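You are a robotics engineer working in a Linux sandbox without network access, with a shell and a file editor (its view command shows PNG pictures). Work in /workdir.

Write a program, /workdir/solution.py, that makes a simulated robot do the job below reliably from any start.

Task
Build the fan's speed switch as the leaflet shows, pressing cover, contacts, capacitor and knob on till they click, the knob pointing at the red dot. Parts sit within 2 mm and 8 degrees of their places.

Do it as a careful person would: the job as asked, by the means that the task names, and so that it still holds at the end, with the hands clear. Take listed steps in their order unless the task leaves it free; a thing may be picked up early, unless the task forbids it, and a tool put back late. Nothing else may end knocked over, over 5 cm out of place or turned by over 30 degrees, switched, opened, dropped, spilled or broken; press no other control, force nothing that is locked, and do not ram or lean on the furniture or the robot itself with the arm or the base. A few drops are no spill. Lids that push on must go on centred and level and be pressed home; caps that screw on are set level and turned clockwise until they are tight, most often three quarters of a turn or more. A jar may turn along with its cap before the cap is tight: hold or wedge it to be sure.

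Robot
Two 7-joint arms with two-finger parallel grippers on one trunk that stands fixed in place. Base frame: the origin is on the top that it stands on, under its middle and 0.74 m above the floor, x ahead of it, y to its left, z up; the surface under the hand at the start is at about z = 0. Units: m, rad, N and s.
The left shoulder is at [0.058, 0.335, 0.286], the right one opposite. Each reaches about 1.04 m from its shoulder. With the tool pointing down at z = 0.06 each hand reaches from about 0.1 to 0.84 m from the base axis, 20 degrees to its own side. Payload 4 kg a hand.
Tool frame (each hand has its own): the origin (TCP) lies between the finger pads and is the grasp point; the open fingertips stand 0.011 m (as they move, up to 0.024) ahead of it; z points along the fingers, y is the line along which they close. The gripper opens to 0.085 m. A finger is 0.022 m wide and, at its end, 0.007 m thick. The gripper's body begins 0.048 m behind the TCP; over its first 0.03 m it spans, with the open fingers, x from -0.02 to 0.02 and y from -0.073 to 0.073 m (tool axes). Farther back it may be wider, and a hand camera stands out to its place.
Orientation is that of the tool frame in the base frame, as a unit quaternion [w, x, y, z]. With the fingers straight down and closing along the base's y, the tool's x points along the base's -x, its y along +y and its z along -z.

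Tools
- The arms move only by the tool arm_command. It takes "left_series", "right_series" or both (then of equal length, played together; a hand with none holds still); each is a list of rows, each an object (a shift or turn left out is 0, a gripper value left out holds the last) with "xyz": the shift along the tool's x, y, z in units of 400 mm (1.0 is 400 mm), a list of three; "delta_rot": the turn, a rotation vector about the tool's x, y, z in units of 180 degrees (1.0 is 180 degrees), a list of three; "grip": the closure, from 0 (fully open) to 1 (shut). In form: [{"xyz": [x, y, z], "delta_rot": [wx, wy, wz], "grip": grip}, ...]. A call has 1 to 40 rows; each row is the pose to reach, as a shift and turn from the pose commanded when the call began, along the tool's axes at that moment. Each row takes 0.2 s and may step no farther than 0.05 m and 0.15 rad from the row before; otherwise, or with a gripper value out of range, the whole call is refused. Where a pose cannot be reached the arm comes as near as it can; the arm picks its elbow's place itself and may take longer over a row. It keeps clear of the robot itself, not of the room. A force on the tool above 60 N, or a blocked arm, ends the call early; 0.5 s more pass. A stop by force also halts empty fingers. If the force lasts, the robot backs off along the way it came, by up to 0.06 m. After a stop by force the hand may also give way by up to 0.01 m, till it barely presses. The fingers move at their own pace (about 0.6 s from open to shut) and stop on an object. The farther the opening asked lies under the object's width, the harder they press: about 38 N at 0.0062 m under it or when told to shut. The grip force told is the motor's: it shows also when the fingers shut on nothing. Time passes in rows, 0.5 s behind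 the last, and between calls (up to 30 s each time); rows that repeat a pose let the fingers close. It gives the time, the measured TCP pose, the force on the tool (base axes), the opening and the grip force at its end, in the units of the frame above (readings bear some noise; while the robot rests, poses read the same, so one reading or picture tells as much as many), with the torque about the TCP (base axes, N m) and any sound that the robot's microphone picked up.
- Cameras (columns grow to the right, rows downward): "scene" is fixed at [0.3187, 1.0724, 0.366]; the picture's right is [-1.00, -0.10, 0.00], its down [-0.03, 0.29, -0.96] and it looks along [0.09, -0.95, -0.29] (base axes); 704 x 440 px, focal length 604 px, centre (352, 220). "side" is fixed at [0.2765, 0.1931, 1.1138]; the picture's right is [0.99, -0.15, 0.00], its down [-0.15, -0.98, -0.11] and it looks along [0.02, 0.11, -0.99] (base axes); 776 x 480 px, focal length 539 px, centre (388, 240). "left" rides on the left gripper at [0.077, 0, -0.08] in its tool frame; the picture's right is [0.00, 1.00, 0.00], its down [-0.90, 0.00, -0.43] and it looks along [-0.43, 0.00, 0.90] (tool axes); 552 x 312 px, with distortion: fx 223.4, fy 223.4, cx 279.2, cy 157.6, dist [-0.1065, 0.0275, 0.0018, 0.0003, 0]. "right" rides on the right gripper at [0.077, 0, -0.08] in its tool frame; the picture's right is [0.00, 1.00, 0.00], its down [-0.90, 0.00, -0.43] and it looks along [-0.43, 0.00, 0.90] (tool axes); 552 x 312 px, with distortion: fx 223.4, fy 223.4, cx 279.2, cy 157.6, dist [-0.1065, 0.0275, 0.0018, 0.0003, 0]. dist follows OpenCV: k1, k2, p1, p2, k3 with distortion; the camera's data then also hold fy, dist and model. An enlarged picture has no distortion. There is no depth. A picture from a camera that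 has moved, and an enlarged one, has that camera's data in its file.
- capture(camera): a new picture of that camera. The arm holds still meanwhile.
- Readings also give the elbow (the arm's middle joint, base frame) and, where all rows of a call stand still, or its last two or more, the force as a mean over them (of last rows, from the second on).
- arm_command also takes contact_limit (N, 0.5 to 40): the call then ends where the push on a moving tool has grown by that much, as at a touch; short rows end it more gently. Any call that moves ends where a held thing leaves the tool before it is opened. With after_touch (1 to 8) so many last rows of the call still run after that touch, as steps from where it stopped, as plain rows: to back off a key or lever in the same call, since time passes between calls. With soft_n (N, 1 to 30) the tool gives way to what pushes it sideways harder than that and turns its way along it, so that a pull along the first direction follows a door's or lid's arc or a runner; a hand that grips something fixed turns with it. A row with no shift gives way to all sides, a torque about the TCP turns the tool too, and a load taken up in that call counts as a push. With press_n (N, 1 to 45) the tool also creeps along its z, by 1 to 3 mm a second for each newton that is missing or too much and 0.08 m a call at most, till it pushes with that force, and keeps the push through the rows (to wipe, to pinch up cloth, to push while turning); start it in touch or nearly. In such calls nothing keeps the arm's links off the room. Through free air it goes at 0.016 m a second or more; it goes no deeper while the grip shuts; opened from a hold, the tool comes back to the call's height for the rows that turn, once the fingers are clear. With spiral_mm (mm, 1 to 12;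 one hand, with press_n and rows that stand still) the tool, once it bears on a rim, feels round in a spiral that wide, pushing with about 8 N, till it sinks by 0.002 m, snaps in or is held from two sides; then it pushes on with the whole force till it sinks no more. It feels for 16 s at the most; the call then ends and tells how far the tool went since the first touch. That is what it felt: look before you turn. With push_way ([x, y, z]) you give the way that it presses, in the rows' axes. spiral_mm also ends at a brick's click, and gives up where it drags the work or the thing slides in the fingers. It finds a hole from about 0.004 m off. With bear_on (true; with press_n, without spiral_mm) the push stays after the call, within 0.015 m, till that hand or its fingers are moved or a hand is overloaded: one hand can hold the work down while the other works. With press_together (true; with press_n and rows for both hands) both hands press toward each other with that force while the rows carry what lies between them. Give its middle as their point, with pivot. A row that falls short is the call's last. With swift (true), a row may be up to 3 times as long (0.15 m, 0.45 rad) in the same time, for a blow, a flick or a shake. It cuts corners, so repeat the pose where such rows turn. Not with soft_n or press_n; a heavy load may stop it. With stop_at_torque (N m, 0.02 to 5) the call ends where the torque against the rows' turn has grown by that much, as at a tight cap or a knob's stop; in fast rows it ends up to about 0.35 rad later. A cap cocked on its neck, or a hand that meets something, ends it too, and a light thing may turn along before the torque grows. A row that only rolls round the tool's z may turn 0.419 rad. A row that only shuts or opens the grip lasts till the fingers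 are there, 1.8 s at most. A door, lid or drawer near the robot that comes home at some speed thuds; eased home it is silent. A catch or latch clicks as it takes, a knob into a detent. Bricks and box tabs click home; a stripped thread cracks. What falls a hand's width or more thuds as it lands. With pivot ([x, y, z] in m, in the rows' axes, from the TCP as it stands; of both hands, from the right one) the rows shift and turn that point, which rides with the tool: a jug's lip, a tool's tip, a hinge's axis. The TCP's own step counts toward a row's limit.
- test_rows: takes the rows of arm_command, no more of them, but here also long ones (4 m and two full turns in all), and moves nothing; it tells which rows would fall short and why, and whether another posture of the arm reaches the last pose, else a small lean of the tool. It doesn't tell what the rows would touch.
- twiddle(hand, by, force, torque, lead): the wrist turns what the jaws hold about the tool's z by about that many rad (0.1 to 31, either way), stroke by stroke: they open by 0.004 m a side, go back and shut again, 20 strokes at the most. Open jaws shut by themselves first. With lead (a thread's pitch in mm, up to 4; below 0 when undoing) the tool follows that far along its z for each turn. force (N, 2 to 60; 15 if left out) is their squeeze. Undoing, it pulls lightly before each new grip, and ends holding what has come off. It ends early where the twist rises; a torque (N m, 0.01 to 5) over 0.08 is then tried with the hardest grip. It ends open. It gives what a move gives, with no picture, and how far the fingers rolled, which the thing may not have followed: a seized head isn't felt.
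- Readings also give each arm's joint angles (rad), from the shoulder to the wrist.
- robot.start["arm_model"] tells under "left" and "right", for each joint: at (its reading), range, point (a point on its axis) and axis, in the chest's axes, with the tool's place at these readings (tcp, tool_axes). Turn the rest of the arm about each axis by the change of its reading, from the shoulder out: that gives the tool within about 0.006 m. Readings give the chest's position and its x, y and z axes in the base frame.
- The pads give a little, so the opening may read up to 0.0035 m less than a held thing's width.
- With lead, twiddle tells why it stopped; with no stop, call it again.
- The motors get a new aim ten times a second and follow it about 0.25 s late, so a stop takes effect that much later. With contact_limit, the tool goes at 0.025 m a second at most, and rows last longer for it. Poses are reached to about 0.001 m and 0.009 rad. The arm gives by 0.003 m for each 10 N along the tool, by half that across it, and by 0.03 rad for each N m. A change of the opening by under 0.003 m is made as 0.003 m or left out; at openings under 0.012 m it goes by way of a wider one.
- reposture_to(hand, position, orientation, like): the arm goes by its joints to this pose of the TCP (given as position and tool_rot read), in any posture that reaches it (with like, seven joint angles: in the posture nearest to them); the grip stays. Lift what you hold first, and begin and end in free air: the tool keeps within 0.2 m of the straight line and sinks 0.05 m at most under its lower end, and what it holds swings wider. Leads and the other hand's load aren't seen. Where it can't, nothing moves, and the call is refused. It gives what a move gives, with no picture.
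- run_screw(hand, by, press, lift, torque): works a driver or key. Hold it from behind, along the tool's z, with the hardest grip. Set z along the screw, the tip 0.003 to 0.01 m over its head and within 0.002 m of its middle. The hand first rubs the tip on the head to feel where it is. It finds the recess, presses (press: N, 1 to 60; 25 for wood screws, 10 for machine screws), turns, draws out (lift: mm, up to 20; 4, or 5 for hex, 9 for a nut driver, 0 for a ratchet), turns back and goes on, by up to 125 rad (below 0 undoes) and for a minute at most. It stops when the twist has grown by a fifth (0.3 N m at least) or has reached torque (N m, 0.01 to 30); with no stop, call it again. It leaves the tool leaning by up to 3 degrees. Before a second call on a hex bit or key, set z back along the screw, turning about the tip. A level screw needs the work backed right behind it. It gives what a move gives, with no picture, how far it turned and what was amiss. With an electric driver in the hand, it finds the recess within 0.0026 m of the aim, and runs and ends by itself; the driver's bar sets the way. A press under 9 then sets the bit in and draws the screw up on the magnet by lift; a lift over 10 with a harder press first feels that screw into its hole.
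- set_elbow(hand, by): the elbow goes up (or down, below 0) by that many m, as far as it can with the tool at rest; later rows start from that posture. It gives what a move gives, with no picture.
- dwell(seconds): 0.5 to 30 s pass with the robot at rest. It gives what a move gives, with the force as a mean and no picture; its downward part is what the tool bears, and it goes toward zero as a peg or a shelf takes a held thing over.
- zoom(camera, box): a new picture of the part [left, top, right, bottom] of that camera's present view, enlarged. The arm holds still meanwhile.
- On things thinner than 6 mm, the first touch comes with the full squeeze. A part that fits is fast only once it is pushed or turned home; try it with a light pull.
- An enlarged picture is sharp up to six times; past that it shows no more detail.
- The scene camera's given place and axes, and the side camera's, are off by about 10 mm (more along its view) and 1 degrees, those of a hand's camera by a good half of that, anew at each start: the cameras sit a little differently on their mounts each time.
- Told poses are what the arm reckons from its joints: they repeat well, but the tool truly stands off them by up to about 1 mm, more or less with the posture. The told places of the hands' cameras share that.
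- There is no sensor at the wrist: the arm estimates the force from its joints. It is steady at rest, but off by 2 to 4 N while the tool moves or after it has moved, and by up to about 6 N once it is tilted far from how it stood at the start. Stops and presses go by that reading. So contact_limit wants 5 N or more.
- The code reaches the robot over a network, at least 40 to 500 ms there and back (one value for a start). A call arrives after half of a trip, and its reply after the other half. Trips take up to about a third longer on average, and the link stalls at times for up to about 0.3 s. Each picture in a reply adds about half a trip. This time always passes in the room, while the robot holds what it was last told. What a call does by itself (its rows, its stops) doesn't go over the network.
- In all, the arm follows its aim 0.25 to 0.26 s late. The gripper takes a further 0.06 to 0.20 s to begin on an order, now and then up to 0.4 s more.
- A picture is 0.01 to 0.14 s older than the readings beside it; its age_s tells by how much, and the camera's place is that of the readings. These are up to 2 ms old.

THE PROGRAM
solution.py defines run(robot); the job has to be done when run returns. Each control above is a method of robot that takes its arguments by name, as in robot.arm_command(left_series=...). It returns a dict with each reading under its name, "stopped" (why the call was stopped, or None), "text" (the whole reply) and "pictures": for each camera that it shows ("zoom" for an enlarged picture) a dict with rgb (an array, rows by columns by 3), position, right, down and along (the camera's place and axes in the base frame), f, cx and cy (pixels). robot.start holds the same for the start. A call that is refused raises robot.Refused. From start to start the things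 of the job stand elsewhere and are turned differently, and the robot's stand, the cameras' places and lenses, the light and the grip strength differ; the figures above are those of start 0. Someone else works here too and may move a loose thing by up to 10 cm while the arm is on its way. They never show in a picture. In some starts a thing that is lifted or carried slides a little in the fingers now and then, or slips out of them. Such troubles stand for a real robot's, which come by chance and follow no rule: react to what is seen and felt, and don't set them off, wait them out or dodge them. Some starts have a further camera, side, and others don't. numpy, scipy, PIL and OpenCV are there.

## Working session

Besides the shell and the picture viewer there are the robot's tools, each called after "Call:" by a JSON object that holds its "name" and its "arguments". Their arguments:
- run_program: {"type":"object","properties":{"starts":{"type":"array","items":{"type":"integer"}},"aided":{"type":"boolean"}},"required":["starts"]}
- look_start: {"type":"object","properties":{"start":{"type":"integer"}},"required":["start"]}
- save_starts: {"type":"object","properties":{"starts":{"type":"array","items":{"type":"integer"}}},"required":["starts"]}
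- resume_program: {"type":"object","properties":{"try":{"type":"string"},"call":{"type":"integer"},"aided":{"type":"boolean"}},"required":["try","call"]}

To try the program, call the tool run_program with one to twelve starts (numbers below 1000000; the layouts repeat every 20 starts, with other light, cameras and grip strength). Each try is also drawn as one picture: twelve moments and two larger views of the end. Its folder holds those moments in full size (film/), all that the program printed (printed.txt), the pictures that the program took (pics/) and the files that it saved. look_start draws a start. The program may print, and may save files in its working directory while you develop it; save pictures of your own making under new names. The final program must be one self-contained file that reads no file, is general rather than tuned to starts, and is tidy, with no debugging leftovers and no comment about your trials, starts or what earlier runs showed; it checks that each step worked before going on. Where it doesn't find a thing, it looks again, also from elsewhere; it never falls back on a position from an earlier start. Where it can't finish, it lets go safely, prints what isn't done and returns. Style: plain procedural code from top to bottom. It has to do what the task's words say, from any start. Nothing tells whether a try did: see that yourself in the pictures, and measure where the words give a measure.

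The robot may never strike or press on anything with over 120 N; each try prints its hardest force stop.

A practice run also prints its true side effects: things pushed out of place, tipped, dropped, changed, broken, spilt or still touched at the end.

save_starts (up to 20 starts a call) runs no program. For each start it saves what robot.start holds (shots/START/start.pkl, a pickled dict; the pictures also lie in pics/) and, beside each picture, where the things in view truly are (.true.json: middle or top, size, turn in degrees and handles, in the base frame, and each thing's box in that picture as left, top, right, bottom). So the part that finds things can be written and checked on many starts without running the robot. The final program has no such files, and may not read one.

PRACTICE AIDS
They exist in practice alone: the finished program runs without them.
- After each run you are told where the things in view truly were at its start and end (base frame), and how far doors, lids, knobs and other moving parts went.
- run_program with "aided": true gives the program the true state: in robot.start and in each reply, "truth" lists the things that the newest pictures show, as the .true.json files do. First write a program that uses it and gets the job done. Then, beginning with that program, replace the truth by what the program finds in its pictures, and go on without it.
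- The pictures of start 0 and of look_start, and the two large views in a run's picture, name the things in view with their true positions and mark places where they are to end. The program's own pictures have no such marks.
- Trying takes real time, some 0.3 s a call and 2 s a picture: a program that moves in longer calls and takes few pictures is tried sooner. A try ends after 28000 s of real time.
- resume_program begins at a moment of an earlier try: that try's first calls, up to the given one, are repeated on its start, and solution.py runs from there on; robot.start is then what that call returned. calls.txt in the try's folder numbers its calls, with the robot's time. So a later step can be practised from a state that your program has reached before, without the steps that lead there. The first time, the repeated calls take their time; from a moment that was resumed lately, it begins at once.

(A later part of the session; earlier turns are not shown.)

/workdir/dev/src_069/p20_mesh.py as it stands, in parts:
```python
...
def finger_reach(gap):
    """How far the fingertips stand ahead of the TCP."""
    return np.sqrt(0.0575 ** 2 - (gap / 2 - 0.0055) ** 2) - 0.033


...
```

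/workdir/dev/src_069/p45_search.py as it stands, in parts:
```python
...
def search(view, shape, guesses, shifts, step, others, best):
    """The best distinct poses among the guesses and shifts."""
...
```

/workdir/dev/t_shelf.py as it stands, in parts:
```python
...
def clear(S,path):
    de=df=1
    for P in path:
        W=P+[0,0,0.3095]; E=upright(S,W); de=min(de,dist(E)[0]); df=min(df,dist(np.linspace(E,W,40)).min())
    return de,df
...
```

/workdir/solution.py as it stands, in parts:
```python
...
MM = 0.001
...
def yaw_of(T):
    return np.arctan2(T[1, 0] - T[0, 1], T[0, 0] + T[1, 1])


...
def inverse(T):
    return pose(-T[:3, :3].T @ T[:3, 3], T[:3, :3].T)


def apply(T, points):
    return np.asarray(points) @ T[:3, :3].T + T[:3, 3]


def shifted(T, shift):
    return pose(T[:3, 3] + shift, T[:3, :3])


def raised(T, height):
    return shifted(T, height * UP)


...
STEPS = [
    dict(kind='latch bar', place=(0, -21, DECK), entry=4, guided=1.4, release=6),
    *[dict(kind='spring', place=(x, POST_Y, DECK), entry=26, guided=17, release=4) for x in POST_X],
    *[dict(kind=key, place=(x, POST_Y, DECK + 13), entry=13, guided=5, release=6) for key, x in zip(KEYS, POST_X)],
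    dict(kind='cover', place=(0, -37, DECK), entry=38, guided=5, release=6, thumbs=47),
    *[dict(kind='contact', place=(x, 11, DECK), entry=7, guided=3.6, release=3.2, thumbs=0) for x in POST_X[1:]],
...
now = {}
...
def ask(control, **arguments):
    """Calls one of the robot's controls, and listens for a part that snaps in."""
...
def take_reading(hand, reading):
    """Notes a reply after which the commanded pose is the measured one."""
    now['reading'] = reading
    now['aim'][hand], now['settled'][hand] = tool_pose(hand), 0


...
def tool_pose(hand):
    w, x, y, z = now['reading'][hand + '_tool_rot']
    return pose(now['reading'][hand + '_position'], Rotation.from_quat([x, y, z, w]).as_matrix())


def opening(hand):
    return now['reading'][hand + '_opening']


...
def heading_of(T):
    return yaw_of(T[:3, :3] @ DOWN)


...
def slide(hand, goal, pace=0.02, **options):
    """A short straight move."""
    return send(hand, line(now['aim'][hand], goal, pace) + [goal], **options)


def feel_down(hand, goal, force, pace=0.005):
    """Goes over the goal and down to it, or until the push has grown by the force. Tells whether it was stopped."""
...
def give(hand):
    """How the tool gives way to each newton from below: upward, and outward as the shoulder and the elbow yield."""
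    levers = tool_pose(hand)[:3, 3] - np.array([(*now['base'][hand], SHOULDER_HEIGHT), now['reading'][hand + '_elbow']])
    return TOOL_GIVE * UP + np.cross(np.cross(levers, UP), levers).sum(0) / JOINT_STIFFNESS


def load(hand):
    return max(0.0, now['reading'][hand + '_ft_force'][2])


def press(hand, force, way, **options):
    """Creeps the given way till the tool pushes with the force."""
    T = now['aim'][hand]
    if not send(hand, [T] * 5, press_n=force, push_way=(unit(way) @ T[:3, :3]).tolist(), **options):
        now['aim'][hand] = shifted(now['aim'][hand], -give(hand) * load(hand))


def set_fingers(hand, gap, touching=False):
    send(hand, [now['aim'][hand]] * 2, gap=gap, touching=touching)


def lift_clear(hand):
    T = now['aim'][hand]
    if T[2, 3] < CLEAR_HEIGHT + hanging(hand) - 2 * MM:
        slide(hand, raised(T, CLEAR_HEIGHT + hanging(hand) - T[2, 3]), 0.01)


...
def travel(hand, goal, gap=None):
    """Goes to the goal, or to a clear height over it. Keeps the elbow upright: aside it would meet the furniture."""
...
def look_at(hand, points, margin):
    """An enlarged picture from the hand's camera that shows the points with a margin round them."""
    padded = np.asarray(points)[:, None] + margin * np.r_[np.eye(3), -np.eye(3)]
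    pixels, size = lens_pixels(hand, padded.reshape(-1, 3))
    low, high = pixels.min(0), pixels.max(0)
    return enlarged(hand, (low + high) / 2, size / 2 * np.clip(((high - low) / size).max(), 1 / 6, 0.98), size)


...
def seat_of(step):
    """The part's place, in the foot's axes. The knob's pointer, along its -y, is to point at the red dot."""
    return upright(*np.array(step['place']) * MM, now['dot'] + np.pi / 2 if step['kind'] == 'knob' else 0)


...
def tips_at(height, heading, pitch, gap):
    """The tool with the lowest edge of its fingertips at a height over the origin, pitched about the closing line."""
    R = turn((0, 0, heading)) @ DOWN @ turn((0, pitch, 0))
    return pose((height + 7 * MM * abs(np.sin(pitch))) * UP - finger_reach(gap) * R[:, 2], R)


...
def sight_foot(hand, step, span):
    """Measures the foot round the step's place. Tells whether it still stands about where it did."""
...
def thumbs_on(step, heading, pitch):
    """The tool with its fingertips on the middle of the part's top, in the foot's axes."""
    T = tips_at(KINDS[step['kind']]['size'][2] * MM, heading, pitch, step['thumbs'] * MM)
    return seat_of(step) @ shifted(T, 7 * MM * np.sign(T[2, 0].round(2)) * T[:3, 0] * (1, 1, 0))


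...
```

```bash
cd /workdir; cp dev/solution_069.py solution.py; diff <(cat src/p*.py) solution.py && echo same; grep -n "snapped" src/*.py; for s in 070_start752 069_start745 070_start761 070_start774; do echo == $s; grep -n -B4 -A3 "heard: snap" runs/$s/trace.txt | grep -A7 -B0 "set_in" | grep "set_in\|out \|let_go" | cut -c1-300; done
```

```text
same
src/p50_arm.py:21:    now.update(robot=robot, hand=None, held=None, snapped=False, fallen=False, placed=[], loose=[], vacant=[],
src/p50_arm.py:38:    now['snapped'] |= any(text.startswith('heard') and ('snap' in text or 'click' in text)
src/p90_fit.py:63:    return now['snapped'] or (error[2] < 0 and np.linalg.norm(error[:2]) < 3.5 * MM)
src/p90_fit.py:159:        if not now['snapped']:
src/p90_fit.py:161:    if not now['snapped']:
src/p90_fit.py:164:    if not now['snapped']:
src/p90_fit.py:179:        if quality < 0.42 or abs(pointer_turn(view, T)) < 0.045 or now['snapped']:
src/p95_run.py:22:    return now['snapped'] or (is_in_place(step, step['guided']) and press_home(step))
src/p95_run.py:28:    now.update(snapped=False, fallen=False)
== 070_start752
339-    send l set_in 8  {'contact_limit': 10} to [351.9 164.9  57. ] err [0.3 0.  5.6] F [0.1, 0.8, 1.4] op 0.012 el [0.251 0.261 0.654] 0.04 q7 0.01 ["stopped in row 8 (left hand): the force on the tool changed by as much as was asked; the commanded pose now lies on the row's line, as far along as
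340-  out [-0.3  0.4  5.1  4.9  2.5  4.3] False False
341:    send l set_in 5  {'press_n': 12, 'spiral_mm': 2.5} to [351.9 164.9  62.6] err [-0.3  0.4 -5.1] F [-0.7, 0.3, 1.8] op 0.012 el [0.255 0.258 0.652] 0.04 q7 0.003 ['the left tool went since the first touch: [-0.0006, 0.0003, -0.0052]', 'heard: snap', 'stopped in row 5 (left hand): it sank and b
342-  out [-0.2 -0.5  0.   0.5  2.9  6.2] True True
343-    send l let_go 2 gap 0.0152  to [351.6 165.3  57.5] err [ 0.   0.  -0.1] F [-1.3, 0.6, 0.1] op 0.0156 el [0.255 0.258 0.652] 0.04 q7 0.003 ['heard: pop'] t 436.9
== 069_start745
286-    send l set_in 8  {'contact_limit': 10} to [410.8 215.3  58.5] err [ 0.3 -0.4  5.9] F [-0.3, -2.0, 1.2] op 0.0118 el [0.282 0.314 0.643] 0.05 q7 0.14 ["stopped in row 7 (left hand): the force on the tool changed by as much as was asked; the commanded pose now lies on the row's line, as far al
287-  out [-0.   0.5  5.4 -0.4  3.2  0. ] False False
288:    send l set_in 5  {'press_n': 12, 'spiral_mm': 2.5} to [410.8 215.3  64.4] err [ 0.2  0.3 -4.7] F [-0.8, -2.3, -0.3] op 0.0118 el [0.287 0.315 0.64 ] 0.06 q7 0.145 ['the left tool went since the first touch: [0.0002, 0.0006, -0.0049]', 'heard: snap', 'stopped in row 5 (left hand): it sank and
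289-  out [-0.2 -0.2  0.7 -3.8 -4.6  2.6] True True
290-    send l let_go 2 gap 0.0150  to [411.  215.6  59.7] err [ 0.1 -0.1  0. ] F [-0.4, -2.2, -1.0] op 0.0148 el [0.287 0.314 0.64 ] 0.05 q7 0.145  t 349.2
== 070_start761
353:    send l set_in 9  {'contact_limit': 10} to [ 244.9 -104.    57.8] err [-0.8  0.2  0.8] F [1.0, -3.6, 0.8] op 0.012 el [0.194 0.084 0.6  ] 0.01 q7 -0.857 ['heard: snap', "stopped in row 9 (left hand): the force on the tool changed by as much as was asked; the commanded pose now lies on the row
354-  out [-0.1 -0.7  0.3  3.1  0.7  2.5] True True
355-  out [-0.1 -0.7  0.3  3.1  0.7  2.5] True True
356-    send l let_go 2 gap 0.0152  to [ 244.9 -104.    58.6] err [-0.5  0.2  0.9] F [0.7, -1.7, 1.3] op 0.0147 el [0.193 0.084 0.6  ] 0.01 q7 -0.857  t 451.9
== 070_start774
346-    send l set_in 9  {'contact_limit': 10} to [200.8 115.9  58.7] err [-0.2 -0.4  5.6] F [-1.4, 0.3, 0.5] op 0.0119 el [0.182 0.215 0.672] 0.04 q7 -1.326 ["stopped in row 8 (left hand): the force on the tool changed by as much as was asked; the commanded pose now lies on the row's line, as far a
347-  out [ 0.7 -0.2  5.1  0.2 -8.9 -1.9] False False
348:    send l set_in 5  {'press_n': 12, 'spiral_mm': 2.5} to [200.8 115.9  64.3] err [-0.8  0.  -5.1] F [-0.6, -1.5, 0.7] op 0.0119 el [0.183 0.208 0.669] 0.04 q7 -1.342 ['the left tool went since the first touch: [-0.0007, 0.0004, -0.0051]', 'heard: snap', 'stopped in row 5 (left hand): it sank an
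349-  out [ 0.2 -0.7 -0.   2.2 -4.9  2.1] True True
350-    send l let_go 2 gap 0.0151  to [200.  115.9  59.2] err [ 0.   0.  -0.1] F [-1.5, -1.5, 0.0] op 0.015 el [0.183 0.208 0.669] 0.04 q7 -1.342  t 435.1
```

```bash
cd /workdir; cat runs/*/trace.txt | grep -o "heard: [^']*" | sort | uniq -c | sort -rn; echo; grep -l "heard: [^']*pop" runs/*/trace.txt | wc -l; ls runs/*/trace.txt | wc -l; grep -n "heard: [^']*pop" runs/*/trace.txt | cut -c1-330
```

```text
    877 heard: snap
      2 heard: pop

2
236
runs/049_start577/trace.txt:333:    send l lift_clear 6   to [ 247.1 -111.   100. ] err [ 1.8  5.  -1.1] F [0.8, -0.7, -0.1] op 0.0149 el [0.165 0.094 0.618] 0.01 q7 -0.974 ['heard: pop'] t 415.9
runs/070_start752/trace.txt:343:    send l let_go 2 gap 0.0152  to [351.6 165.3  57.5] err [ 0.   0.  -0.1] F [-1.3, 0.6, 0.1] op 0.0156 el [0.255 0.258 0.652] 0.04 q7 0.003 ['heard: pop'] t 436.9
```

```bash
cd /workdir; sed -n 326,356p runs/070_start752/trace.txt | cut -c1-520
```

```text
===== 12 contact t 412.5 call 268
  choose pick_up left cost 2.7 gap 24 lean [ 0. -0.] rolls [ 0.42 -0.26] 0.7s
    send l pick_up 8 gap 0.0240  to [182.7  60.6 100. ] err [ 0.1 -0.2 -0.9] F [1.0, 0.9, -0.6] op 0.024 el [0.153 0.216 0.68 ] 0.04 q7 -0.623  t 415.0
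  locate#96 sight_part contact q 0.84 d [-0.4  0.   0.1 -0.   0.  -5.2] 0.1s
    send l pick_up 16  {'contact_limit': 10} to [183.1  60.9  38.1] err [ 0.6  0.5 -0.9] F [0.3, 1.1, 1.5] op 0.024 el [0.178 0.15  0.648] 0.03 q7 -0.696  t 419.2
  locate#97 sight_part contact q 0.76 d [-0.5 -0.5  0.1 -0.  -0.   1.8] 0.1s
    send l pick_up 2 gap 0.0000  to [183.1  60.9  38.1] err [ 0.7  0.3 -0.7] F [0.2, 0.8, 1.7] op 0.012 el [0.178 0.151 0.648] 0.03 q7 -0.696  t 421.0
    send l hover 12   to [352.1 164.8 108.6] err [0.7 0.8 0.2] F [-1.6, 0.1, 0.1] op 0.012 el [0.216 0.286 0.674] 0.04 q7 0.08  t 424.2
  locate#98 sight_foot FITTINGS q 0.85 d [-0.2 -0.2  0.1  0.1  0.   1.5] 0.1s
    send l hover 11  {'contact_limit': 10} to [352.1 165.1  69.3] err [ 0.1  0.4 -0.2] F [1.0, 1.1, 1.0] op 0.012 el [0.249 0.268 0.657] 0.04 q7 0.035  t 427.4
  locate#99 hold_in q 0.78
  hold [-0.2  0.  -0. ] [-7.9  0.5 -6.4]
  locate#100 sight_foot FITTINGS q 0.81 d [ 0.1 -0.2  0.2  0.1 -0.1  0.3] 0.1s
    send l set_in 8  {'contact_limit': 10} to [351.9 164.9  57. ] err [0.3 0.  5.6] F [0.1, 0.8, 1.4] op 0.012 el [0.251 0.261 0.654] 0.04 q7 0.01 ["stopped in row 8 (left hand): the force on the tool changed by as much as was asked; the commanded pose now lies on the row's line, as far along as the tool got"] t 430.2
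  out [-0.3  0.4  5.1  4.9  2.5  4.3] False False
    send l set_in 5  {'press_n': 12, 'spiral_mm': 2.5} to [351.9 164.9  62.6] err [-0.3  0.4 -5.1] F [-0.7, 0.3, 1.8] op 0.012 el [0.255 0.258 0.652] 0.04 q7 0.003 ['the left tool went since the first touch: [-0.0006, 0.0003, -0.0052]', 'heard: snap', 'stopped in row 5 (left hand): it sank and bears again, or is held from two sides; the commanded pose is now the measured one'] t 435.2
  out [-0.2 -0.5  0.   0.5  2.9  6.2] True True
    send l let_go 2 gap 0.0152  to [351.6 165.3  57.5] err [ 0.   0.  -0.1] F [-1.3, 0.6, 0.1] op 0.0156 el [0.255 0.258 0.652] 0.04 q7 0.003 ['heard: pop'] t 436.9
    send l lift_clear 6   to [351.6 165.3 100. ] err [ 0.   0.  -0.1] F [0.2, -0.1, -0.3] op 0.0156 el [0.221 0.28  0.672] 0.04 q7 0.051  t 438.7
===== 13 capacitor t 438.7 call 283
  choose pick_up left cost 0.9 gap 32 lean [-0. -0.] rolls [1.8  1.11] 0.4s
    send l pick_up 9 gap 0.0320  to [306.5 115.  100. ] err [-0.3 -0.  -0.3] F [0.6, 0.8, -0.8] op 0.0316 el [0.186 0.233 0.675] 0.01 q7 -0.735  t 441.7
    send l pick_up 8 gap 0.0320  to [253.9  56.4 100. ] err [0.1 0.2 0.2] F [-0.3, 1.0, -0.4] op 0.0316 el [0.14  0.185 0.673] 0.02 q7 -1.642  t 443.9
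  locate#101 sight_part capacitor q 0.80 d [-0.2  0.2  0.1 -0.   0.   5.5] 0.1s
    send l pick_up 15  {'contact_limit': 10} to [254.2  56.4  41. ] err [-0.3 -0.2 -0.2] F [-0.6, 0.3, 1.1] op 0.0316 el [0.175 0.139 0.643] 0.02 q7 -1.595  t 447.9
  locate#102 sight_part capacitor q 0.93 d [ 0.3  0.1  0.1  0.  -0.1  1.1] 0.1s
    send l pick_up 2 gap 0.0000  to [254.2  56.4  41. ] err [-0.2 -0.4  0. ] F [-0.3, 0.2, 1.2] op 0.02 el [0.175 0.139 0.643] 0.02 q7 -1.595  t 449.7
    send l hover 13   to [444.9 207.4 112.1] err [-0.4  1.1 -0. ] F [-1.8, -0.2, 0.0] op 0.02 el [0.24  0.247 0.657] 0.02 q7 -0.955  t 453.0
  locate#103 sight_foot FITTINGS q 0.82 d [-0.2  0.8  0.   0.   0.  -0.1] 0.1s
    send l hover 11  {'contact_limit': 10} to [445.5 206.9  74.1] err [-0.2  0.5 -0.2] F [0.7, 0.2, 0.8] op 0.02 el [0.267 0.237 0.64 ] 0.03 q7 -0.93  t 456.2
  locate#104 hold_in q 0.86
```

```bash
cd /workdir; sed -n 322,340p runs/049_start577/trace.txt | cut -c1-400; cat runs/049_start577/printed.txt; sed -n 1,54p src/p30_parts.py
```

```text
    send l hover 13   to [ 247.8 -112.4  109.3] err [-0.2  0.4 -0.5] F [1.2, -3.2, 0.2] op 0.012 el [0.159 0.096 0.621] 0.02 q7 -0.981  t 389.9
  locate#95 sight_foot FITTINGS q 0.89 d [ 0.1 -0.1  0.  -0.   0.  -0.5] 0.1s
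    send l hover 11  {'contact_limit': 10} to [ 247.8 -112.6   69.9] err [-0.2 -0.1 -0.3] F [0.5, -0.5, 0.1] op 0.012 el [0.169 0.077 0.604] 0.02 q7 -0.967  t 392.8
  locate#96 hold_in q 0.75
  hold [-0.2 -0.1  1.5] [-4.7 -6.2 -8. ] TRUE [0.4 0.1 1.3] 0
  locate#97 sight_foot FITTINGS q 0.86 d [-0.  -0.1  0.   0.   0.1  1.5] 0.1s
    send l set_in 8  {'contact_limit': 10} to [ 247.9 -112.8   58.9] err [-0.3 -0.3  5.3] F [0.7, -0.7, 0.0] op 0.012 el [0.169 0.072 0.6  ] 0.02 q7 -0.969 ["stopped in row 8 (left hand): the force on the tool changed by as much as was asked; the commanded pose now lies on the row's line, as far along as the tool got"] t 395.5
  out [ 0.2 -0.3  4.8 -0.1  2.6  2.1] False False
    send l set_in 5  {'press_n': 12, 'spiral_mm': 2.5} to [ 247.9 -112.8   64.2] err [-0.3  0.6 -3.8] F [-1.1, -7.7, 8.8] op 0.012 el [0.175 0.075 0.6  ] 0.01 q7 -0.965 ['the left tool went since the first touch: [0.0, 0.001, -0.0037]'] t 412.6
  out [ -0.2  -0.7   1.1 -12.4  -8.   20.7] True False
    send l let_go 2 gap 0.0152  to [ 247.1 -111.    55.8] err [ 0.4 -1.2  4.6] F [1.8, -2.0, 0.2] op 0.0149 el [0.175 0.074 0.6  ] 0.01 q7 -0.965  t 414.2
    send l lift_clear 6   to [ 247.1 -111.   100. ] err [ 1.8  5.  -1.1] F [0.8, -0.7, -0.1] op 0.0149 el [0.165 0.094 0.618] 0.01 q7 -0.974 ['heard: pop'] t 415.9
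  locate#98 sits_right contact q 0.80 d [ -0.1  -0.    2.2 -10.    0.7 -23.2] 0.1s
  locate#99 sits_right contact q 0.81 d [ -0.1  -0.2   2.  -13.3   3.7 -22.3] 0.2s
  sits True TRUE [ 0.3  0.2 13.3] [0.025, 0.049] 0
  choose press_home left cost 0.5 gap 0 lean [0. 0.] rolls [1.23] 0.3s
    send l press_home 4 gap 0.0000  to [ 244.8 -112.7  100. ] err [-0.4 -0.4 -0.4] F [0.5, -0.4, -0.2] op 0.0 el [0.134 0.088 0.622] 0.02 q7 -1.1  t 417.7
  locate#100 sight_foot FITTINGS q 0.87 d [-0.1  0.1  0.1  0.  -0.  -1.7] 0.1s
    send l press_home 14  {'contact_limit': 7} to [ 244.9 -112.6   64. ] err [ 0.1 -0.3  8.8] F [1.7, -0.9, 0.5] op 0.0 el [0.14  0.074 0.61 ] 0.02 q7 -1.089 ["stopped in row 12 (left hand): the force on the tool changed by as much as was asked; the commanded pose now lies on the row's line, as far along as the tool got"] t 421.0
The speed switch is built.


# ---------------------------------------------------------------- the parts and the leaflet's steps

DECK, POST_TOP, POST_X, POST_Y, DIAL, KNOB_TOP = 24.0, 50.0, (-39, -13, 13, 39), -45.0, (58.0, 51.0), 18.7
TRAY_FLOOR, TRAY_DISTANCE, TRAY_DEPTH, TRAY_COLOUR = 3.5 * MM, 0.24, 0.02, (150, 170, 145)
FRONT_AND_BACK, SIDES, ALL_ROUND = (0, np.pi), (np.pi / 2, -np.pi / 2), np.arange(12) * np.pi / 6


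def socket(width, depth, x, y, height, wall, lead):
    rims = ((wall, 0), (wall, height), (lead, height), (0, height - 1.25), (0, 0))
    return solid(*[oblong(width + 2 * out, depth + 2 * out, DECK + z, x=x, y=y) for out, z in rims])


def foot_fittings():
    """What stands on the fan foot: posts, latch channel, sockets, the knob's shaft and its dial."""
    posts = [solid(oblong(4, 8, DECK, x=x, y=POST_Y), oblong(4, 8, POST_TOP - 1.4, x=x, y=POST_Y),
                   oblong(1.2, 5.2, POST_TOP, x=x, y=POST_Y)) for x in POST_X]
    contacts = [socket(12.5, 14.5, x, 11, 7, 2.3, 1.3) for x in POST_X[1:]]
    shaft = solid(*[circle(r, z, *DIAL, corners=16) for r, z in ((3, DECK), (3, 35.7), (1.8, 36.9))])
    ticks = [marking(oblong(4.5, 0.9, DECK, x=23) @ turn((0, 0, k * np.pi / 6)).T + (*DIAL, 0)) for k in range(12)]
    return joined(*posts, socket(104.6, 10.6, 0, -21, 4, 2.1, 2.1), *contacts, socket(38.6, 20.6, -56, 49, 8, 2.5, 1.3),
                  shaft, *ticks)


def foot_outline():
    outline = oblong(188, 161, DECK, 21)
    outline[:, 0] *= 1 + outline[:, 1] / 2100
    return marking(outline)


def key_shape(dots):
    rims = ((0, 3), (0.1, 22.4), (0.5, 23.9), (1.6, 25), (3.1, 25.4))
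    body = solid(*[oblong(15.9 - 2 * inset, 25.1 - 2 * inset, z, 4.9 - inset) for inset, z in rims], sharp=0.7)
    marks = [circle(1.85, 25.4, y=5.2 * (i - (dots - 1) / 2), corners=16) for i in range(dots)]
    marks = marks or [circle(3.6, 25.4, corners=16), circle(2.55, 25.4, corners=16)]
    return joined(solid(oblong(20, 29, 0, 3), oblong(20, 29, 3, 3)), body, *map(marking, marks))


def bar_shape():
    return joined(box(104, 10, 0, 2), box(104, 2.3, 2, 10.2), *[box(13, 2.3, 10.2, 15.9, x=x) for x in POST_X])


def cover_shape():
    return joined(solid(oblong(120, 57, 0, 4), oblong(120, 57, 19.8, 4)),
                  *[marking(oblong(17.2, 26.2, 19.8, 4, x=x, y=-8)) for x in POST_X])


def contact_shape():
    return joined(box(12, 14, 0, 15.6), *[box(7, 0.9, 15.6, 23.5, y=y) for y in (3.5, -3.5)])


def knob_shape():
    return joined(solid(circle(15.7, 0), circle(15.6, 17.2), circle(14.05, KNOB_TOP), sharp=0.5),
```

```bash
cd /workdir; cat > /tmp/st.py <<'EOF'
import re,glob,numpy as np
rows=[]
for f in sorted(glob.glob('runs/0[4-7]*/trace.txt')):
    L=open(f).read().split('\n'); step=None
    for i,l in enumerate(L):
        m=re.match(r'===== (\d+)',l)
        if m: step=int(m.group(1)); spiral=False; out=None
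        if step in(10,11,12):
            if 'spiral_mm' in l: spiral=True
            if l.startswith('  out'): out=[float(x) for x in re.findall(r'-?\d+\.?\d*',l)[:3]]+[l.split()[-1]=='True']
            if 'let_go' in l and out:
                e=[float(x) for x in re.search(r'err \[([^]]*)\]',l).group(1).split()]
                F=[float(x) for x in re.search(r'F \[([^]]*)\]',l).group(1).split(',')]
                rows.append((step,spiral,out[3],out[0],out[1],out[2],np.hypot(*e[:2]),np.hypot(*F[:2]))); out=None
R=np.array(rows,float); print(len(R))
for s in (10,11,12):
    for sp in (0,1):
        for sn in (0,1):
            r=R[(R[:,0]==s)&(R[:,1]==sp)&(R[:,2]==sn)]
            if len(r): print(s,'spiral',sp,'snap',sn,'n',len(r),'z',np.percentile(r[:,5],[0,50,100]).round(1),'x',np.percentile(r[:,3],[0,50,100]).round(1),'side err',np.percentile(r[:,6],[50,100]).round(1),'F',np.percentile(r[:,7],[50,100]).round(1))
EOF
python3 /tmp/st.py
```

```text
243
10 spiral 0 snap 0 n 27 z [0.7 1.6 6.2] x [-0.6  0.2  1.1] side err [0.4 0.9] F [1.  2.7]
10 spiral 0 snap 1 n 1 z [0.8 0.8 0.8] x [-0.1 -0.1 -0.1] side err [0.4 0.4] F [2.5 2.5]
10 spiral 1 snap 0 n 50 z [0.8 1.5 2.2] x [-0.7  0.   0.5] side err [0.8 1.5] F [1.4 3.5]
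10 spiral 1 snap 1 n 4 z [0.5 0.6 0.8] x [-0.2  0.   0.4] side err [0.1 0.1] F [1.1 2.2]
11 spiral 0 snap 0 n 30 z [1.  1.7 2.7] x [-0.5  0.1  0.7] side err [0.3 0.8] F [1.  2.5]
11 spiral 0 snap 1 n 5 z [0.2 0.4 0.9] x [-0.1  0.3  0.4] side err [0.5 1. ] F [1.8 3.3]
11 spiral 1 snap 0 n 41 z [0.6 1.4 2.3] x [-0.7 -0.2  0.6] side err [0.8 1.5] F [1.2 2.8]
11 spiral 1 snap 1 n 6 z [-0.3  0.1  0.4] x [-0.2  0.   0.2] side err [0.  0.1] F [1.6 2.1]
12 spiral 0 snap 0 n 19 z [0.3 1.5 5.3] x [-0.4  0.1  0.6] side err [0.3 0.6] F [1.  3.1]
12 spiral 1 snap 0 n 51 z [0.3 1.3 2. ] x [-0.7 -0.1  0.5] side err [0.6 1.4] F [1.2 3.5]
12 spiral 1 snap 1 n 9 z [-0.4  0.1  0.2] x [-0.7 -0.2  0. ] side err [0.  0.1] F [0.9 2.8]
```

```bash
cd /workdir; sed -n 278,284p runs/070_start752/calls.txt; sed -n 341,346p runs/049_start577/trace.txt | cut -c1-250; cat src/p55_cameras.py | sed -n 1,76p
```

```text
278 427.6 s zoom
279 427.9 s zoom
280 430.2 s arm_command
281 435.2 s arm_command
282 436.9 s arm_command
283 438.7 s arm_command
284 439.0 s test_rows
    send l press_home 5  {'press_n': 16} to [ 244.9 -112.6   72.8] err [ 0.1 -0.5 -0.4] F [1.5, 0.3, 16.8] op 0.0 el [0.14  0.075 0.611] 0.02 q7 -1.089  t 422.5
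    send l press_home 5  {'press_n': 26} to [ 243.9 -110.9   63.6] err [ 1.2 -1.8  7.7] F [1.3, 0.6, 26.0] op 0.0 el [0.14  0.076 0.612] 0.02 q7 -1.087 ['heard: snap'] t 424.1
    send l lift_clear 6   to [ 243.4 -109.3  100. ] err [ 0.1  0.5 -0.9] F [1.8, -0.5, -0.4] op 0.0 el [0.134 0.09  0.624] 0.02 q7 -1.1  t 425.8
===== 12 contact t 425.8 call 290
  choose pick_up left cost 3.3 gap 24 lean [0. 0.] rolls [1.38 1.24] 0.4s
    send l pick_up 9 gap 0.0240  to [ 167.9 -268.8  100. ] err [-0.6 -1.   1. ] F [0.9, -1.4, -0.7] op 0.024 el [0.098 0.004 0.549] 0.02 q7 -1.288  t 428.7


# ---------------------------------------------------------------- the cameras

MOSAIC_CELL = 0.45 * MM


def told_pose(picture):
    axes = np.stack([picture['right'], picture['down'], picture['along']], 1)
    return pose(picture['position'], Rotation.from_matrix(axes).as_matrix())


def fixed_views(pictures):
    return [view_of(picture, told_pose(picture)) for picture in pictures]


def hand_view(hand, picture):
    """A hand camera's picture, with the tool's pose, the camera's corrected pose and the fingers in it."""
    tool = tool_pose(hand)
    view = view_of(picture, tool @ now['mount'][hand])
    view.update({'tool': tool, 'fingers': (finger_shape(opening(hand), 0.4), tool), 'tray tone': now['tone'][hand]})
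    return view


def wide_view(hand):
    view = hand_view(hand, ask('capture', camera=hand)['pictures'][hand])
    if tray_tone(view) is not None:
        now['tone'][hand] = view['tray tone'] = tray_tone(view)
    return view


def lens_pixels(hand, points):
    """Where points fall in the hand camera's plain picture, and that picture's size."""
    lens = now['lens'][hand]
    q = apply(inverse(tool_pose(hand) @ now['mount'][hand]), points)
    xy = q[:, :2] / np.maximum(q[:, 2:], 0.01)
    r2 = np.minimum((xy ** 2).sum(1, keepdims=True), 2)
    k1, k2 = lens.get('dist', (0, 0))[:2]
    size = np.array(lens['rgb'].shape[1::-1])
    return np.clip(lens['f'] * xy * (1 + k1 * r2 + k2 * r2 ** 2) + (lens['cx'], lens['cy']), 0, size), size


def enlarged(hand, middle, half, size):
    middle = np.clip(middle, half, size - half)
    edges = np.r_[middle - half, middle + half].round().astype(int).tolist()
    return hand_view(hand, ask('zoom', camera=hand, box=edges)['pictures']['zoom'])


def look_at(hand, points, margin):
    """An enlarged picture from the hand's camera that shows the points with a margin round them."""
    padded = np.asarray(points)[:, None] + margin * np.r_[np.eye(3), -np.eye(3)]
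    pixels, size = lens_pixels(hand, padded.reshape(-1, 3))
    low, high = pixels.min(0), pixels.max(0)
    return enlarged(hand, (low + high) / 2, size / 2 * np.clip(((high - low) / size).max(), 1 / 6, 0.98), size)


def mosaic(hand, centre, half):
    """A sharp view straight down on a square of the table, pieced together from enlarged pictures."""
    cell, enlargement = MOSAIC_CELL, 2.5
    pixels, size = lens_pixels(hand, level_grid(centre, half, half / 4, 0).reshape(-1, 3))
    low, high, reach = pixels.min(0), pixels.max(0), size / 2 / enlargement
    counts = np.ceil(np.maximum(high - low - 2 * reach, 0) / (1.85 * reach)).astype(int) + 1
    columns, rows = [np.linspace(low[k] + reach[k], high[k] - reach[k], counts[k]) for k in (0, 1)]
    pieces = [enlarged(hand, np.array([u, v]), reach, size) for u in columns for v in rows]
    floor = level_grid(centre, half, cell, 0)
    total, weights = 0, 1e-6
    for piece in pieces:
        spots = project(piece, floor)[0]
        weight = np.clip(np.minimum(spots - 2, piece['size'] - 3 - spots).min(-1, keepdims=True), 0, 20)
        total, weights = total + weight * colours_at({**piece, 'tones': piece['rgb']}, floor), weights + weight
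    eye = pieces[0]['camera'][:3, 3]
    flat = {'rgb': (total / weights).astype(np.uint8), 'f': eye[2] / cell,
            'cx': (eye[1] - floor[0, 0, 1]) / cell + 0.5, 'cy': (eye[0] - floor[0, 0, 0]) / cell + 0.5}
    view = view_of(flat, pose(eye, [[0, 1, 0], [1, 0, 0], [0, 0, -1]]))
    view.update({key: pieces[0][key] for key in ('tool', 'fingers', 'tray tone')}, shown=weights[..., 0] > 1)
    return view
```

```bash
cd /workdir; cat > /tmp/x.py <<'EOF'

def run(robot):
    now.clear(); now.update(pickle.load(open('/workdir/runs/070_start752/state12.pkl','rb')),robot=robot)
    take_reading('left',robot.start); hand='left'
    heard=lambda:[l for l in now['reading']['text'].split('\n') if 'heard' in l]
    pts=apply(now['foot'],np.array([(-13,11,24),(39,11,60),(50,11,24)])*MM)
    def snap(n):
        v=look_at(hand,pts,8*MM); cv2.imwrite(n+'.png',v['rgb'][...,::-1]); pickle.dump({k:v[k] for k in('rgb','camera','f','cx','cy','tool')},open(n+'.pkl','wb'))
    print(tool_pose(hand)[:3,3], now['reading']['left_ft_force'],opening(hand), (inverse(now['foot'])@tool_pose(hand))[:3,3]/MM)
    snap('a')
    set_fingers(hand,opening(hand)+3.2*MM,touching=True); print('open',opening(hand),heard(),now['reading']['left_ft_force'])
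    snap('b')
    lift_clear(hand); print('lift',heard())
    snap('c')
    for i in (10,11,12):
        step=STEPS[i]; T=now['foot']@thumbs_on(step,np.pi/2 if np.cos(heading_of(now['aim'][hand])-yaw_of(now['foot'])-np.pi/2)>0 else -np.pi/2,0)
        travel(hand,T,0); feel_down(hand,raised(T,-8*MM),7,3.5*MM); print(i,'touch',tool_pose(hand)[2,3],heard())
        for f in (16,24,30):
            press(hand,f,-give(hand)); print(f,tool_pose(hand)[2,3], now['reading']['left_ft_force'],heard())
        lift_clear(hand)
    ask('capture',camera='left')
EOF
(cat src/p*.py; echo "import pickle"; cat /tmp/x.py) > solution.py
```

```text
(no output)
```

Call:
{"name": "resume_program", "arguments": {"try": "070_start752", "call": 281}}

```text
start 752: the program crashed; ended at 436 s after 1 calls; force stops 0; side effects: sw contact1 is still touched; picture: runs/072_start752/film.png
truly, at the start (base frame, m): weighted fan foot middle [0.371, 0.202, 0.025], turned -134.0 degrees; key spring middle [0.554, 0.449, 0.011], turned -131.0 degrees; red switch key middle [0.542, 0.341, 0.017], turned -131.0 degrees; key spring middle [0.525, 0.415, 0.011], turned -131.0 degrees; white switch key middle [0.6, 0.408, 0.017], turned -131.0 degrees; key spring middle [0.496, 0.382, 0.011], turned -131.0 degrees; yellow switch key middle [0.514, 0.308, 0.017], turned -131.0 degrees; key spring middle [0.467, 0.349, 0.011], turned -131.0 degrees; blue switch key middle [0.571, 0.375, 0.017], turned -131.0 degrees; latch bar middle [0.611, 0.311, 0.012], turned -131.0 degrees; contact block middle [0.221, 0.102, 0.016], turned -132.0 degrees; contact block middle [0.184, 0.061, 0.016], turned -132.0 degrees; contact block middle [0.146, 0.019, 0.016], turned -132.0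 degrees; switch cover middle [0.282, -0.027, 0.014], turned -132.0 degrees; capacitor middle [0.255, 0.056, 0.019], turned -132.0 degrees; timer knob middle [0.196, -0.009, 0.013], turned -132.0 degrees
truly, at the end (base frame, m): weighted fan foot middle [0.371, 0.202, 0.025], turned -134.0 degrees; key spring middle [0.312, 0.205, 0.031], turned -86.0 degrees; red switch key middle [0.367, 0.26, 0.05], turned -135.0 degrees; key spring middle [0.33, 0.223, 0.031], turned -89.0 degrees; white switch key middle [0.349, 0.242, 0.05], turned -134.0 degrees; key spring middle [0.367, 0.26, 0.031], turned -89.0 degrees; yellow switch key middle [0.33, 0.223, 0.05], turned -135.0 degrees; key spring middle [0.349, 0.241, 0.031], turned -109.0 degrees; blue switch key middle [0.312, 0.204, 0.05], turned -135.0 degrees; latch bar middle [0.356, 0.215, 0.032], turned -134.0 degrees; contact block middle [0.388, 0.202, 0.036], turned -134.0 degrees; contact block middle [0.352, 0.165, 0.036], turned -134.0 degrees; contact block middle [0.37, 0.184, 0.036], turned -134.0 degrees; switch cover middle [0.345, 0.227, 0.034], turned -134.0 degrees; capacitor middle [0.255, 0.056, 0.019], turned -132.0 degrees; timer knob middle [0.196, -0.009, 0.013], turned -132.0 degrees
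[0.3515 0.1653 0.0574] [-0.7, 0.3, 1.8] 0.012 [39.04905407 10.73160137 57.71301588]
Traceback (most recent call last):
  File "solution.py", line 2068, in run
    snap('a')
    ~~~~^^^^^
  File "solution.py", line 2066, in snap
    v=look_at(hand,pts,8*MM); cv2.imwrite(n+'.png',v['rgb'][...,::-1]); pickle.dump({k:v[k] for k in('rgb','camera','f','cx','cy','tool')},open(n+'.pkl','wb'))
                                                                                       ~^^^
KeyError: 'cx'
```

```bash
cd /workdir; sed -i "s/; pickle.dump({k:v\[k\] for k in('rgb','camera','f','cx','cy','tool')},open(n+'.pkl','wb'))//" /tmp/x.py; (cat src/p*.py; echo "import pickle"; cat /tmp/x.py) > solution.py
```

```text
(no output)
```

Call:
{"name": "resume_program", "arguments": {"try": "070_start752", "call": 281}}

```text
start 752: the program ran to its end; ended at 473 s after 24 calls; force stops 0; side effects: none; picture: runs/073_start752/film.png
truly, at the start (base frame, m): weighted fan foot middle [0.371, 0.202, 0.025], turned -134.0 degrees; key spring middle [0.554, 0.449, 0.011], turned -131.0 degrees; red switch key middle [0.542, 0.341, 0.017], turned -131.0 degrees; key spring middle [0.525, 0.415, 0.011], turned -131.0 degrees; white switch key middle [0.6, 0.408, 0.017], turned -131.0 degrees; key spring middle [0.496, 0.382, 0.011], turned -131.0 degrees; yellow switch key middle [0.514, 0.308, 0.017], turned -131.0 degrees; key spring middle [0.467, 0.349, 0.011], turned -131.0 degrees; blue switch key middle [0.571, 0.375, 0.017], turned -131.0 degrees; latch bar middle [0.611, 0.311, 0.012], turned -131.0 degrees; contact block middle [0.221, 0.102, 0.016], turned -132.0 degrees; contact block middle [0.184, 0.061, 0.016], turned -132.0 degrees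; contact block middle [0.146, 0.019, 0.016], turned -132.0 degrees; switch cover middle [0.282, -0.027, 0.014], turned -132.0 degrees; capacitor middle [0.255, 0.056, 0.019], turned -132.0 degrees; timer knob middle [0.196, -0.009, 0.013], turned -132.0 degrees
truly, at the end (base frame, m): weighted fan foot middle [0.371, 0.202, 0.025], turned -134.0 degrees; red switch key middle [0.367, 0.26, 0.05], turned -135.0 degrees; white switch key middle [0.349, 0.242, 0.05], turned -134.0 degrees; yellow switch key middle [0.33, 0.223, 0.05], turned -135.0 degrees; blue switch key middle [0.312, 0.204, 0.05], turned -135.0 degrees; contact block middle [0.388, 0.202, 0.036], turned -134.0 degrees; contact block middle [0.352, 0.165, 0.036], turned -134.0 degrees; contact block middle [0.37, 0.184, 0.036], turned -134.0 degrees; switch cover middle [0.345, 0.227, 0.034], turned -134.0 degrees; capacitor middle [0.255, 0.056, 0.019], turned -132.0 degrees; timer knob middle [0.196, -0.009, 0.013], turned -132.0 degrees; contact tray middle [0.237, 0.013, 0.006], turned -132.0 degrees; key tray middle [0.564, 0.351, 0.006], turned -131.0 degrees; switch leaflet middle [0.617, -0.013, 0.133], turned -136.0 degrees
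[0.3515 0.1653 0.0574] [-0.7, 0.3, 1.8] 0.012 [39.04905407 10.73160137 57.71301588]
open 0.0156 ['heard: pop'] [-1.0, 0.6, 0.4]
lift []
10 touch 0.0719 []
16 0.0717 [-2.4, 0.3, 17.6] []
24 0.0716 [-3.1, 0.3, 24.5] []
30 0.0716 [-3.2, 0.4, 31.2] []
11 touch 0.0731 []
16 0.0727 [-1.7, 0.9, 16.5] []
24 0.0715 [-2.0, 1.0, 24.2] ['heard: snap']
30 0.0715 [-2.1, 1.5, 31.1] []
12 touch 0.072 []
16 0.0718 [-0.1, 1.2, 15.0] []
24 0.0717 [-1.0, 2.0, 24.8] []
30 0.0717 [-3.2, 1.0, 32.1] []
```

```bash
cd /workdir; cp dev/solution_069.py solution.py; python3 -c "
import cv2,numpy as np
a=[cv2.imread('runs/073_start752/%s.png'%n) for n in 'abc']; print(a[0].shape)
cv2.imwrite('dev/m.png',np.vstack([cv2.resize(x,None,fx=1.5,fy=1.5) for x in a[:2]]))"
```

```text
(315, 552, 3)
```

View /workdir/dev/m.png

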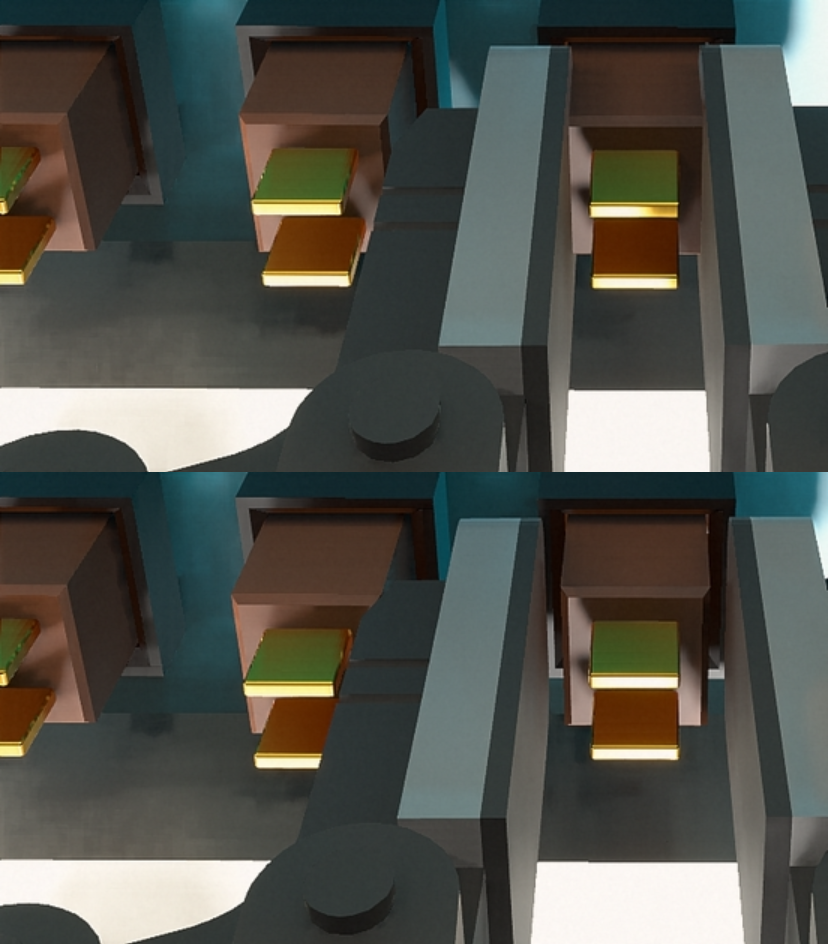

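```bash
cd /workdir; grep -n -A14 "def finger_shape" src/p20_mesh.py src/p30_parts.py src/p4*.py | cut -d- -f3- | head -30; grep -n -A3 "def finger_reach" src/*.py; cat > /tmp/st.py <<'EOF'
import re,glob,numpy as np,collections
D=collections.defaultdict(list)
for f in sorted(glob.glob('runs/*/trace.txt')):
    k=None
    for l in open(f):
        m=re.match(r'===== (\d+) (\w+)',l)
        if m: k=m.group(2)
        if l.startswith('  hold [') and k:
            v=[float(x) for x in re.findall(r'-?\d+\.?\d*',l)[:6]]; D[k].append(v)
for k,v in D.items():
    v=np.array(v); big=v[abs(v[:,2])>0.9]; print(k,len(v),'slides',np.sort(big[:,2]).round(1).tolist())
EOF
python3 /tmp/st.py
cat > /tmp/x.py <<'EOF'

def run(robot):
    now.clear(); now.update(pickle.load(open('/workdir/runs/070_start752/state13.pkl','rb')),robot=robot)
    take_reading('left',robot.start); hand='left'
    heard=lambda:[l for l in now['reading']['text'].split('\n') if 'heard' in l]
    step=STEPS[12]; h=np.pi/2 if np.cos(heading_of(now['aim'][hand])-yaw_of(now['foot'])-np.pi/2)>0 else -np.pi/2
    sight_foot(hand,step,4*MM)
    for gap,dx in ((15.2,0),(15.2,-0.7),(16,-0.7),(17,-0.7),(18,-0.7),(20,-0.7)):
        T=now['foot']@seat_of(step)@shifted(tips_at(8*MM,h,0,gap*MM),(dx*MM,0,0))
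        travel(hand,T,0.03); set_fingers(hand,gap*MM)
        slide(hand,raised(T,18*MM))
        s=feel_down(hand,T,5,0.7*MM)
        P=inverse(now['foot']@seat_of(step))@tool_pose(hand)
        print(gap,dx,'op',opening(hand),s,'tip',((P[:3,3]+P[:3,2]*finger_reach(opening(hand)))/MM).round(1),now['reading']['left_ft_force'],heard())
        lift_clear(hand); print(heard())
    ask('capture',camera='left')
EOF
(cat src/p*.py; echo "import pickle"; cat /tmp/x.py) > solution.py
```

```text
src/p20_mesh.py:62:def finger_shape(gap, grown=0.0):
    tip, half = finger_reach(gap) / MM, gap / MM / 2
    pieces = []
    for side in (-1, 1):
        pad = ((22, 37.3), (22, 4), (19.6, 1.2), (14, 0))
        pieces.append(solid(*[oblong(w + 2 * grown, 6.6 + 2 * grown, tip - z + grown, y=side * (half + 3.3))
                              for w, z in pad]))
        back = ((14, 22, 70), (14, 12, 32), (12, 7.2, 26), (12, 7.1, 8.4), (12, 4.9, 4.8))
        pieces.append(solid(*[oblong(w + 2 * grown, t + 2 * grown, tip - z + grown, y=side * (half + 6.6 + t / 2))
                              for w, t, z in back]))
    return joined(*pieces)
src/p20_mesh.py:57:def finger_reach(gap):
src/p20_mesh.py-58-    """How far the fingertips stand ahead of the TCP."""
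src/p20_mesh.py-59-    return np.sqrt(0.0575 ** 2 - (gap / 2 - 0.0055) ** 2) - 0.033
src/p20_mesh.py-60-
latch 159 slides [1.1, 3.5]
spring 632 slides [-6.2, 1.0, 1.0, 1.0, 1.0, 1.1, 1.1, 1.2, 1.2, 1.3, 1.4, 1.7, 1.8, 2.0, 3.1, 3.3, 5.0]
red 159 slides [1.0, 1.1, 1.3, 1.5, 1.7]
white 155 slides [1.0, 1.2, 1.3, 1.8, 1.8, 2.2]
yellow 153 slides [1.0, 1.1, 1.1, 1.3, 1.6, 1.8, 1.9, 2.7]
blue 150 slides [1.0, 1.2, 1.2, 1.3, 1.3, 1.5, 1.5, 1.5, 1.6, 1.6, 1.6, 1.8, 2.0, 2.2]
cover 172 slides [1.0, 4.0, 4.6, 4.6]
contact 473 slides [1.0, 1.0, 1.1, 1.1, 1.1, 1.1, 1.1, 1.2, 1.2, 1.2, 1.2, 1.2, 1.2, 1.5, 1.7, 1.8, 2.9, 3.3]
capacitor 159 slides [1.0, 1.2, 1.4, 1.4, 1.7, 1.9, 2.2, 3.0, 3.4, 3.4, 3.6, 5.4]
knob 147 slides [-3.9, -1.4, -1.3, -1.1, 1.0, 1.0, 1.0, 1.0, 1.0, 1.1, 1.2, 1.3, 1.6, 1.8]
```

Call:
{"name": "resume_program", "arguments": {"try": "073_start752", "call": 305}}

```text
start 752: the program ran to its end; ended at 543 s after 32 calls; force stops 0; side effects: none; picture: runs/074_start752/film.png
truly, at the start (base frame, m): weighted fan foot middle [0.371, 0.202, 0.025], turned -134.0 degrees; key spring middle [0.554, 0.449, 0.011], turned -131.0 degrees; red switch key middle [0.542, 0.341, 0.017], turned -131.0 degrees; key spring middle [0.525, 0.415, 0.011], turned -131.0 degrees; white switch key middle [0.6, 0.408, 0.017], turned -131.0 degrees; key spring middle [0.496, 0.382, 0.011], turned -131.0 degrees; yellow switch key middle [0.514, 0.308, 0.017], turned -131.0 degrees; key spring middle [0.467, 0.349, 0.011], turned -131.0 degrees; blue switch key middle [0.571, 0.375, 0.017], turned -131.0 degrees; latch bar middle [0.611, 0.311, 0.012], turned -131.0 degrees; contact block middle [0.221, 0.102, 0.016], turned -132.0 degrees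; contact block middle [0.184, 0.061, 0.016], turned -132.0 degrees; contact block middle [0.146, 0.019, 0.016], turned -132.0 degrees; switch cover middle [0.282, -0.027, 0.014], turned -132.0 degrees; capacitor middle [0.255, 0.056, 0.019], turned -132.0 degrees; timer knob middle [0.196, -0.009, 0.013], turned -132.0 degrees
truly, at the end (base frame, m): weighted fan foot middle [0.371, 0.202, 0.025], turned -134.0 degrees; red switch key middle [0.367, 0.26, 0.05], turned -135.0 degrees; white switch key middle [0.349, 0.242, 0.05], turned -134.0 degrees; yellow switch key middle [0.33, 0.223, 0.05], turned -135.0 degrees; blue switch key middle [0.312, 0.204, 0.05], turned -135.0 degrees; contact block middle [0.388, 0.202, 0.036], turned -134.0 degrees; contact block middle [0.352, 0.165, 0.036], turned -134.0 degrees; contact block middle [0.37, 0.184, 0.036], turned -134.0 degrees; switch cover middle [0.345, 0.227, 0.034], turned -134.0 degrees; capacitor middle [0.255, 0.056, 0.019], turned -132.0 degrees; timer knob middle [0.196, -0.009, 0.013], turned -132.0 degrees; contact tray middle [0.237, 0.013, 0.006], turned -132.0 degrees; key tray middle [0.564, 0.351, 0.006], turned -131.0 degrees; switch leaflet middle [0.617, -0.013, 0.133], turned -136.0 degrees
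15.2 0 op 0.0148 False tip [-0.6  0.2  9. ] [-0.3, -0.2, 1.0] []
[]
15.2 -0.7 op 0.0148 False tip [-0.8  0.3  8.9] [-0.3, -0.6, 2.6] []
[]
16 -0.7 op 0.0156 False tip [-0.1  0.5  9.1] [-1.7, -0.4, 2.4] []
[]
17 -0.7 op 0.0168 True tip [-0.6  0.4 11.1] [-0.1, 0.5, 1.9] []
[]
18 -0.7 op 0.018 True tip [-0.3  0.2 10.7] [-1.2, 0.5, 1.5] []
[]
20 -0.7 op 0.02 True tip [-0.2 -0.6 15.2] [-0.8, -0.2, 1.6] []
[]
```

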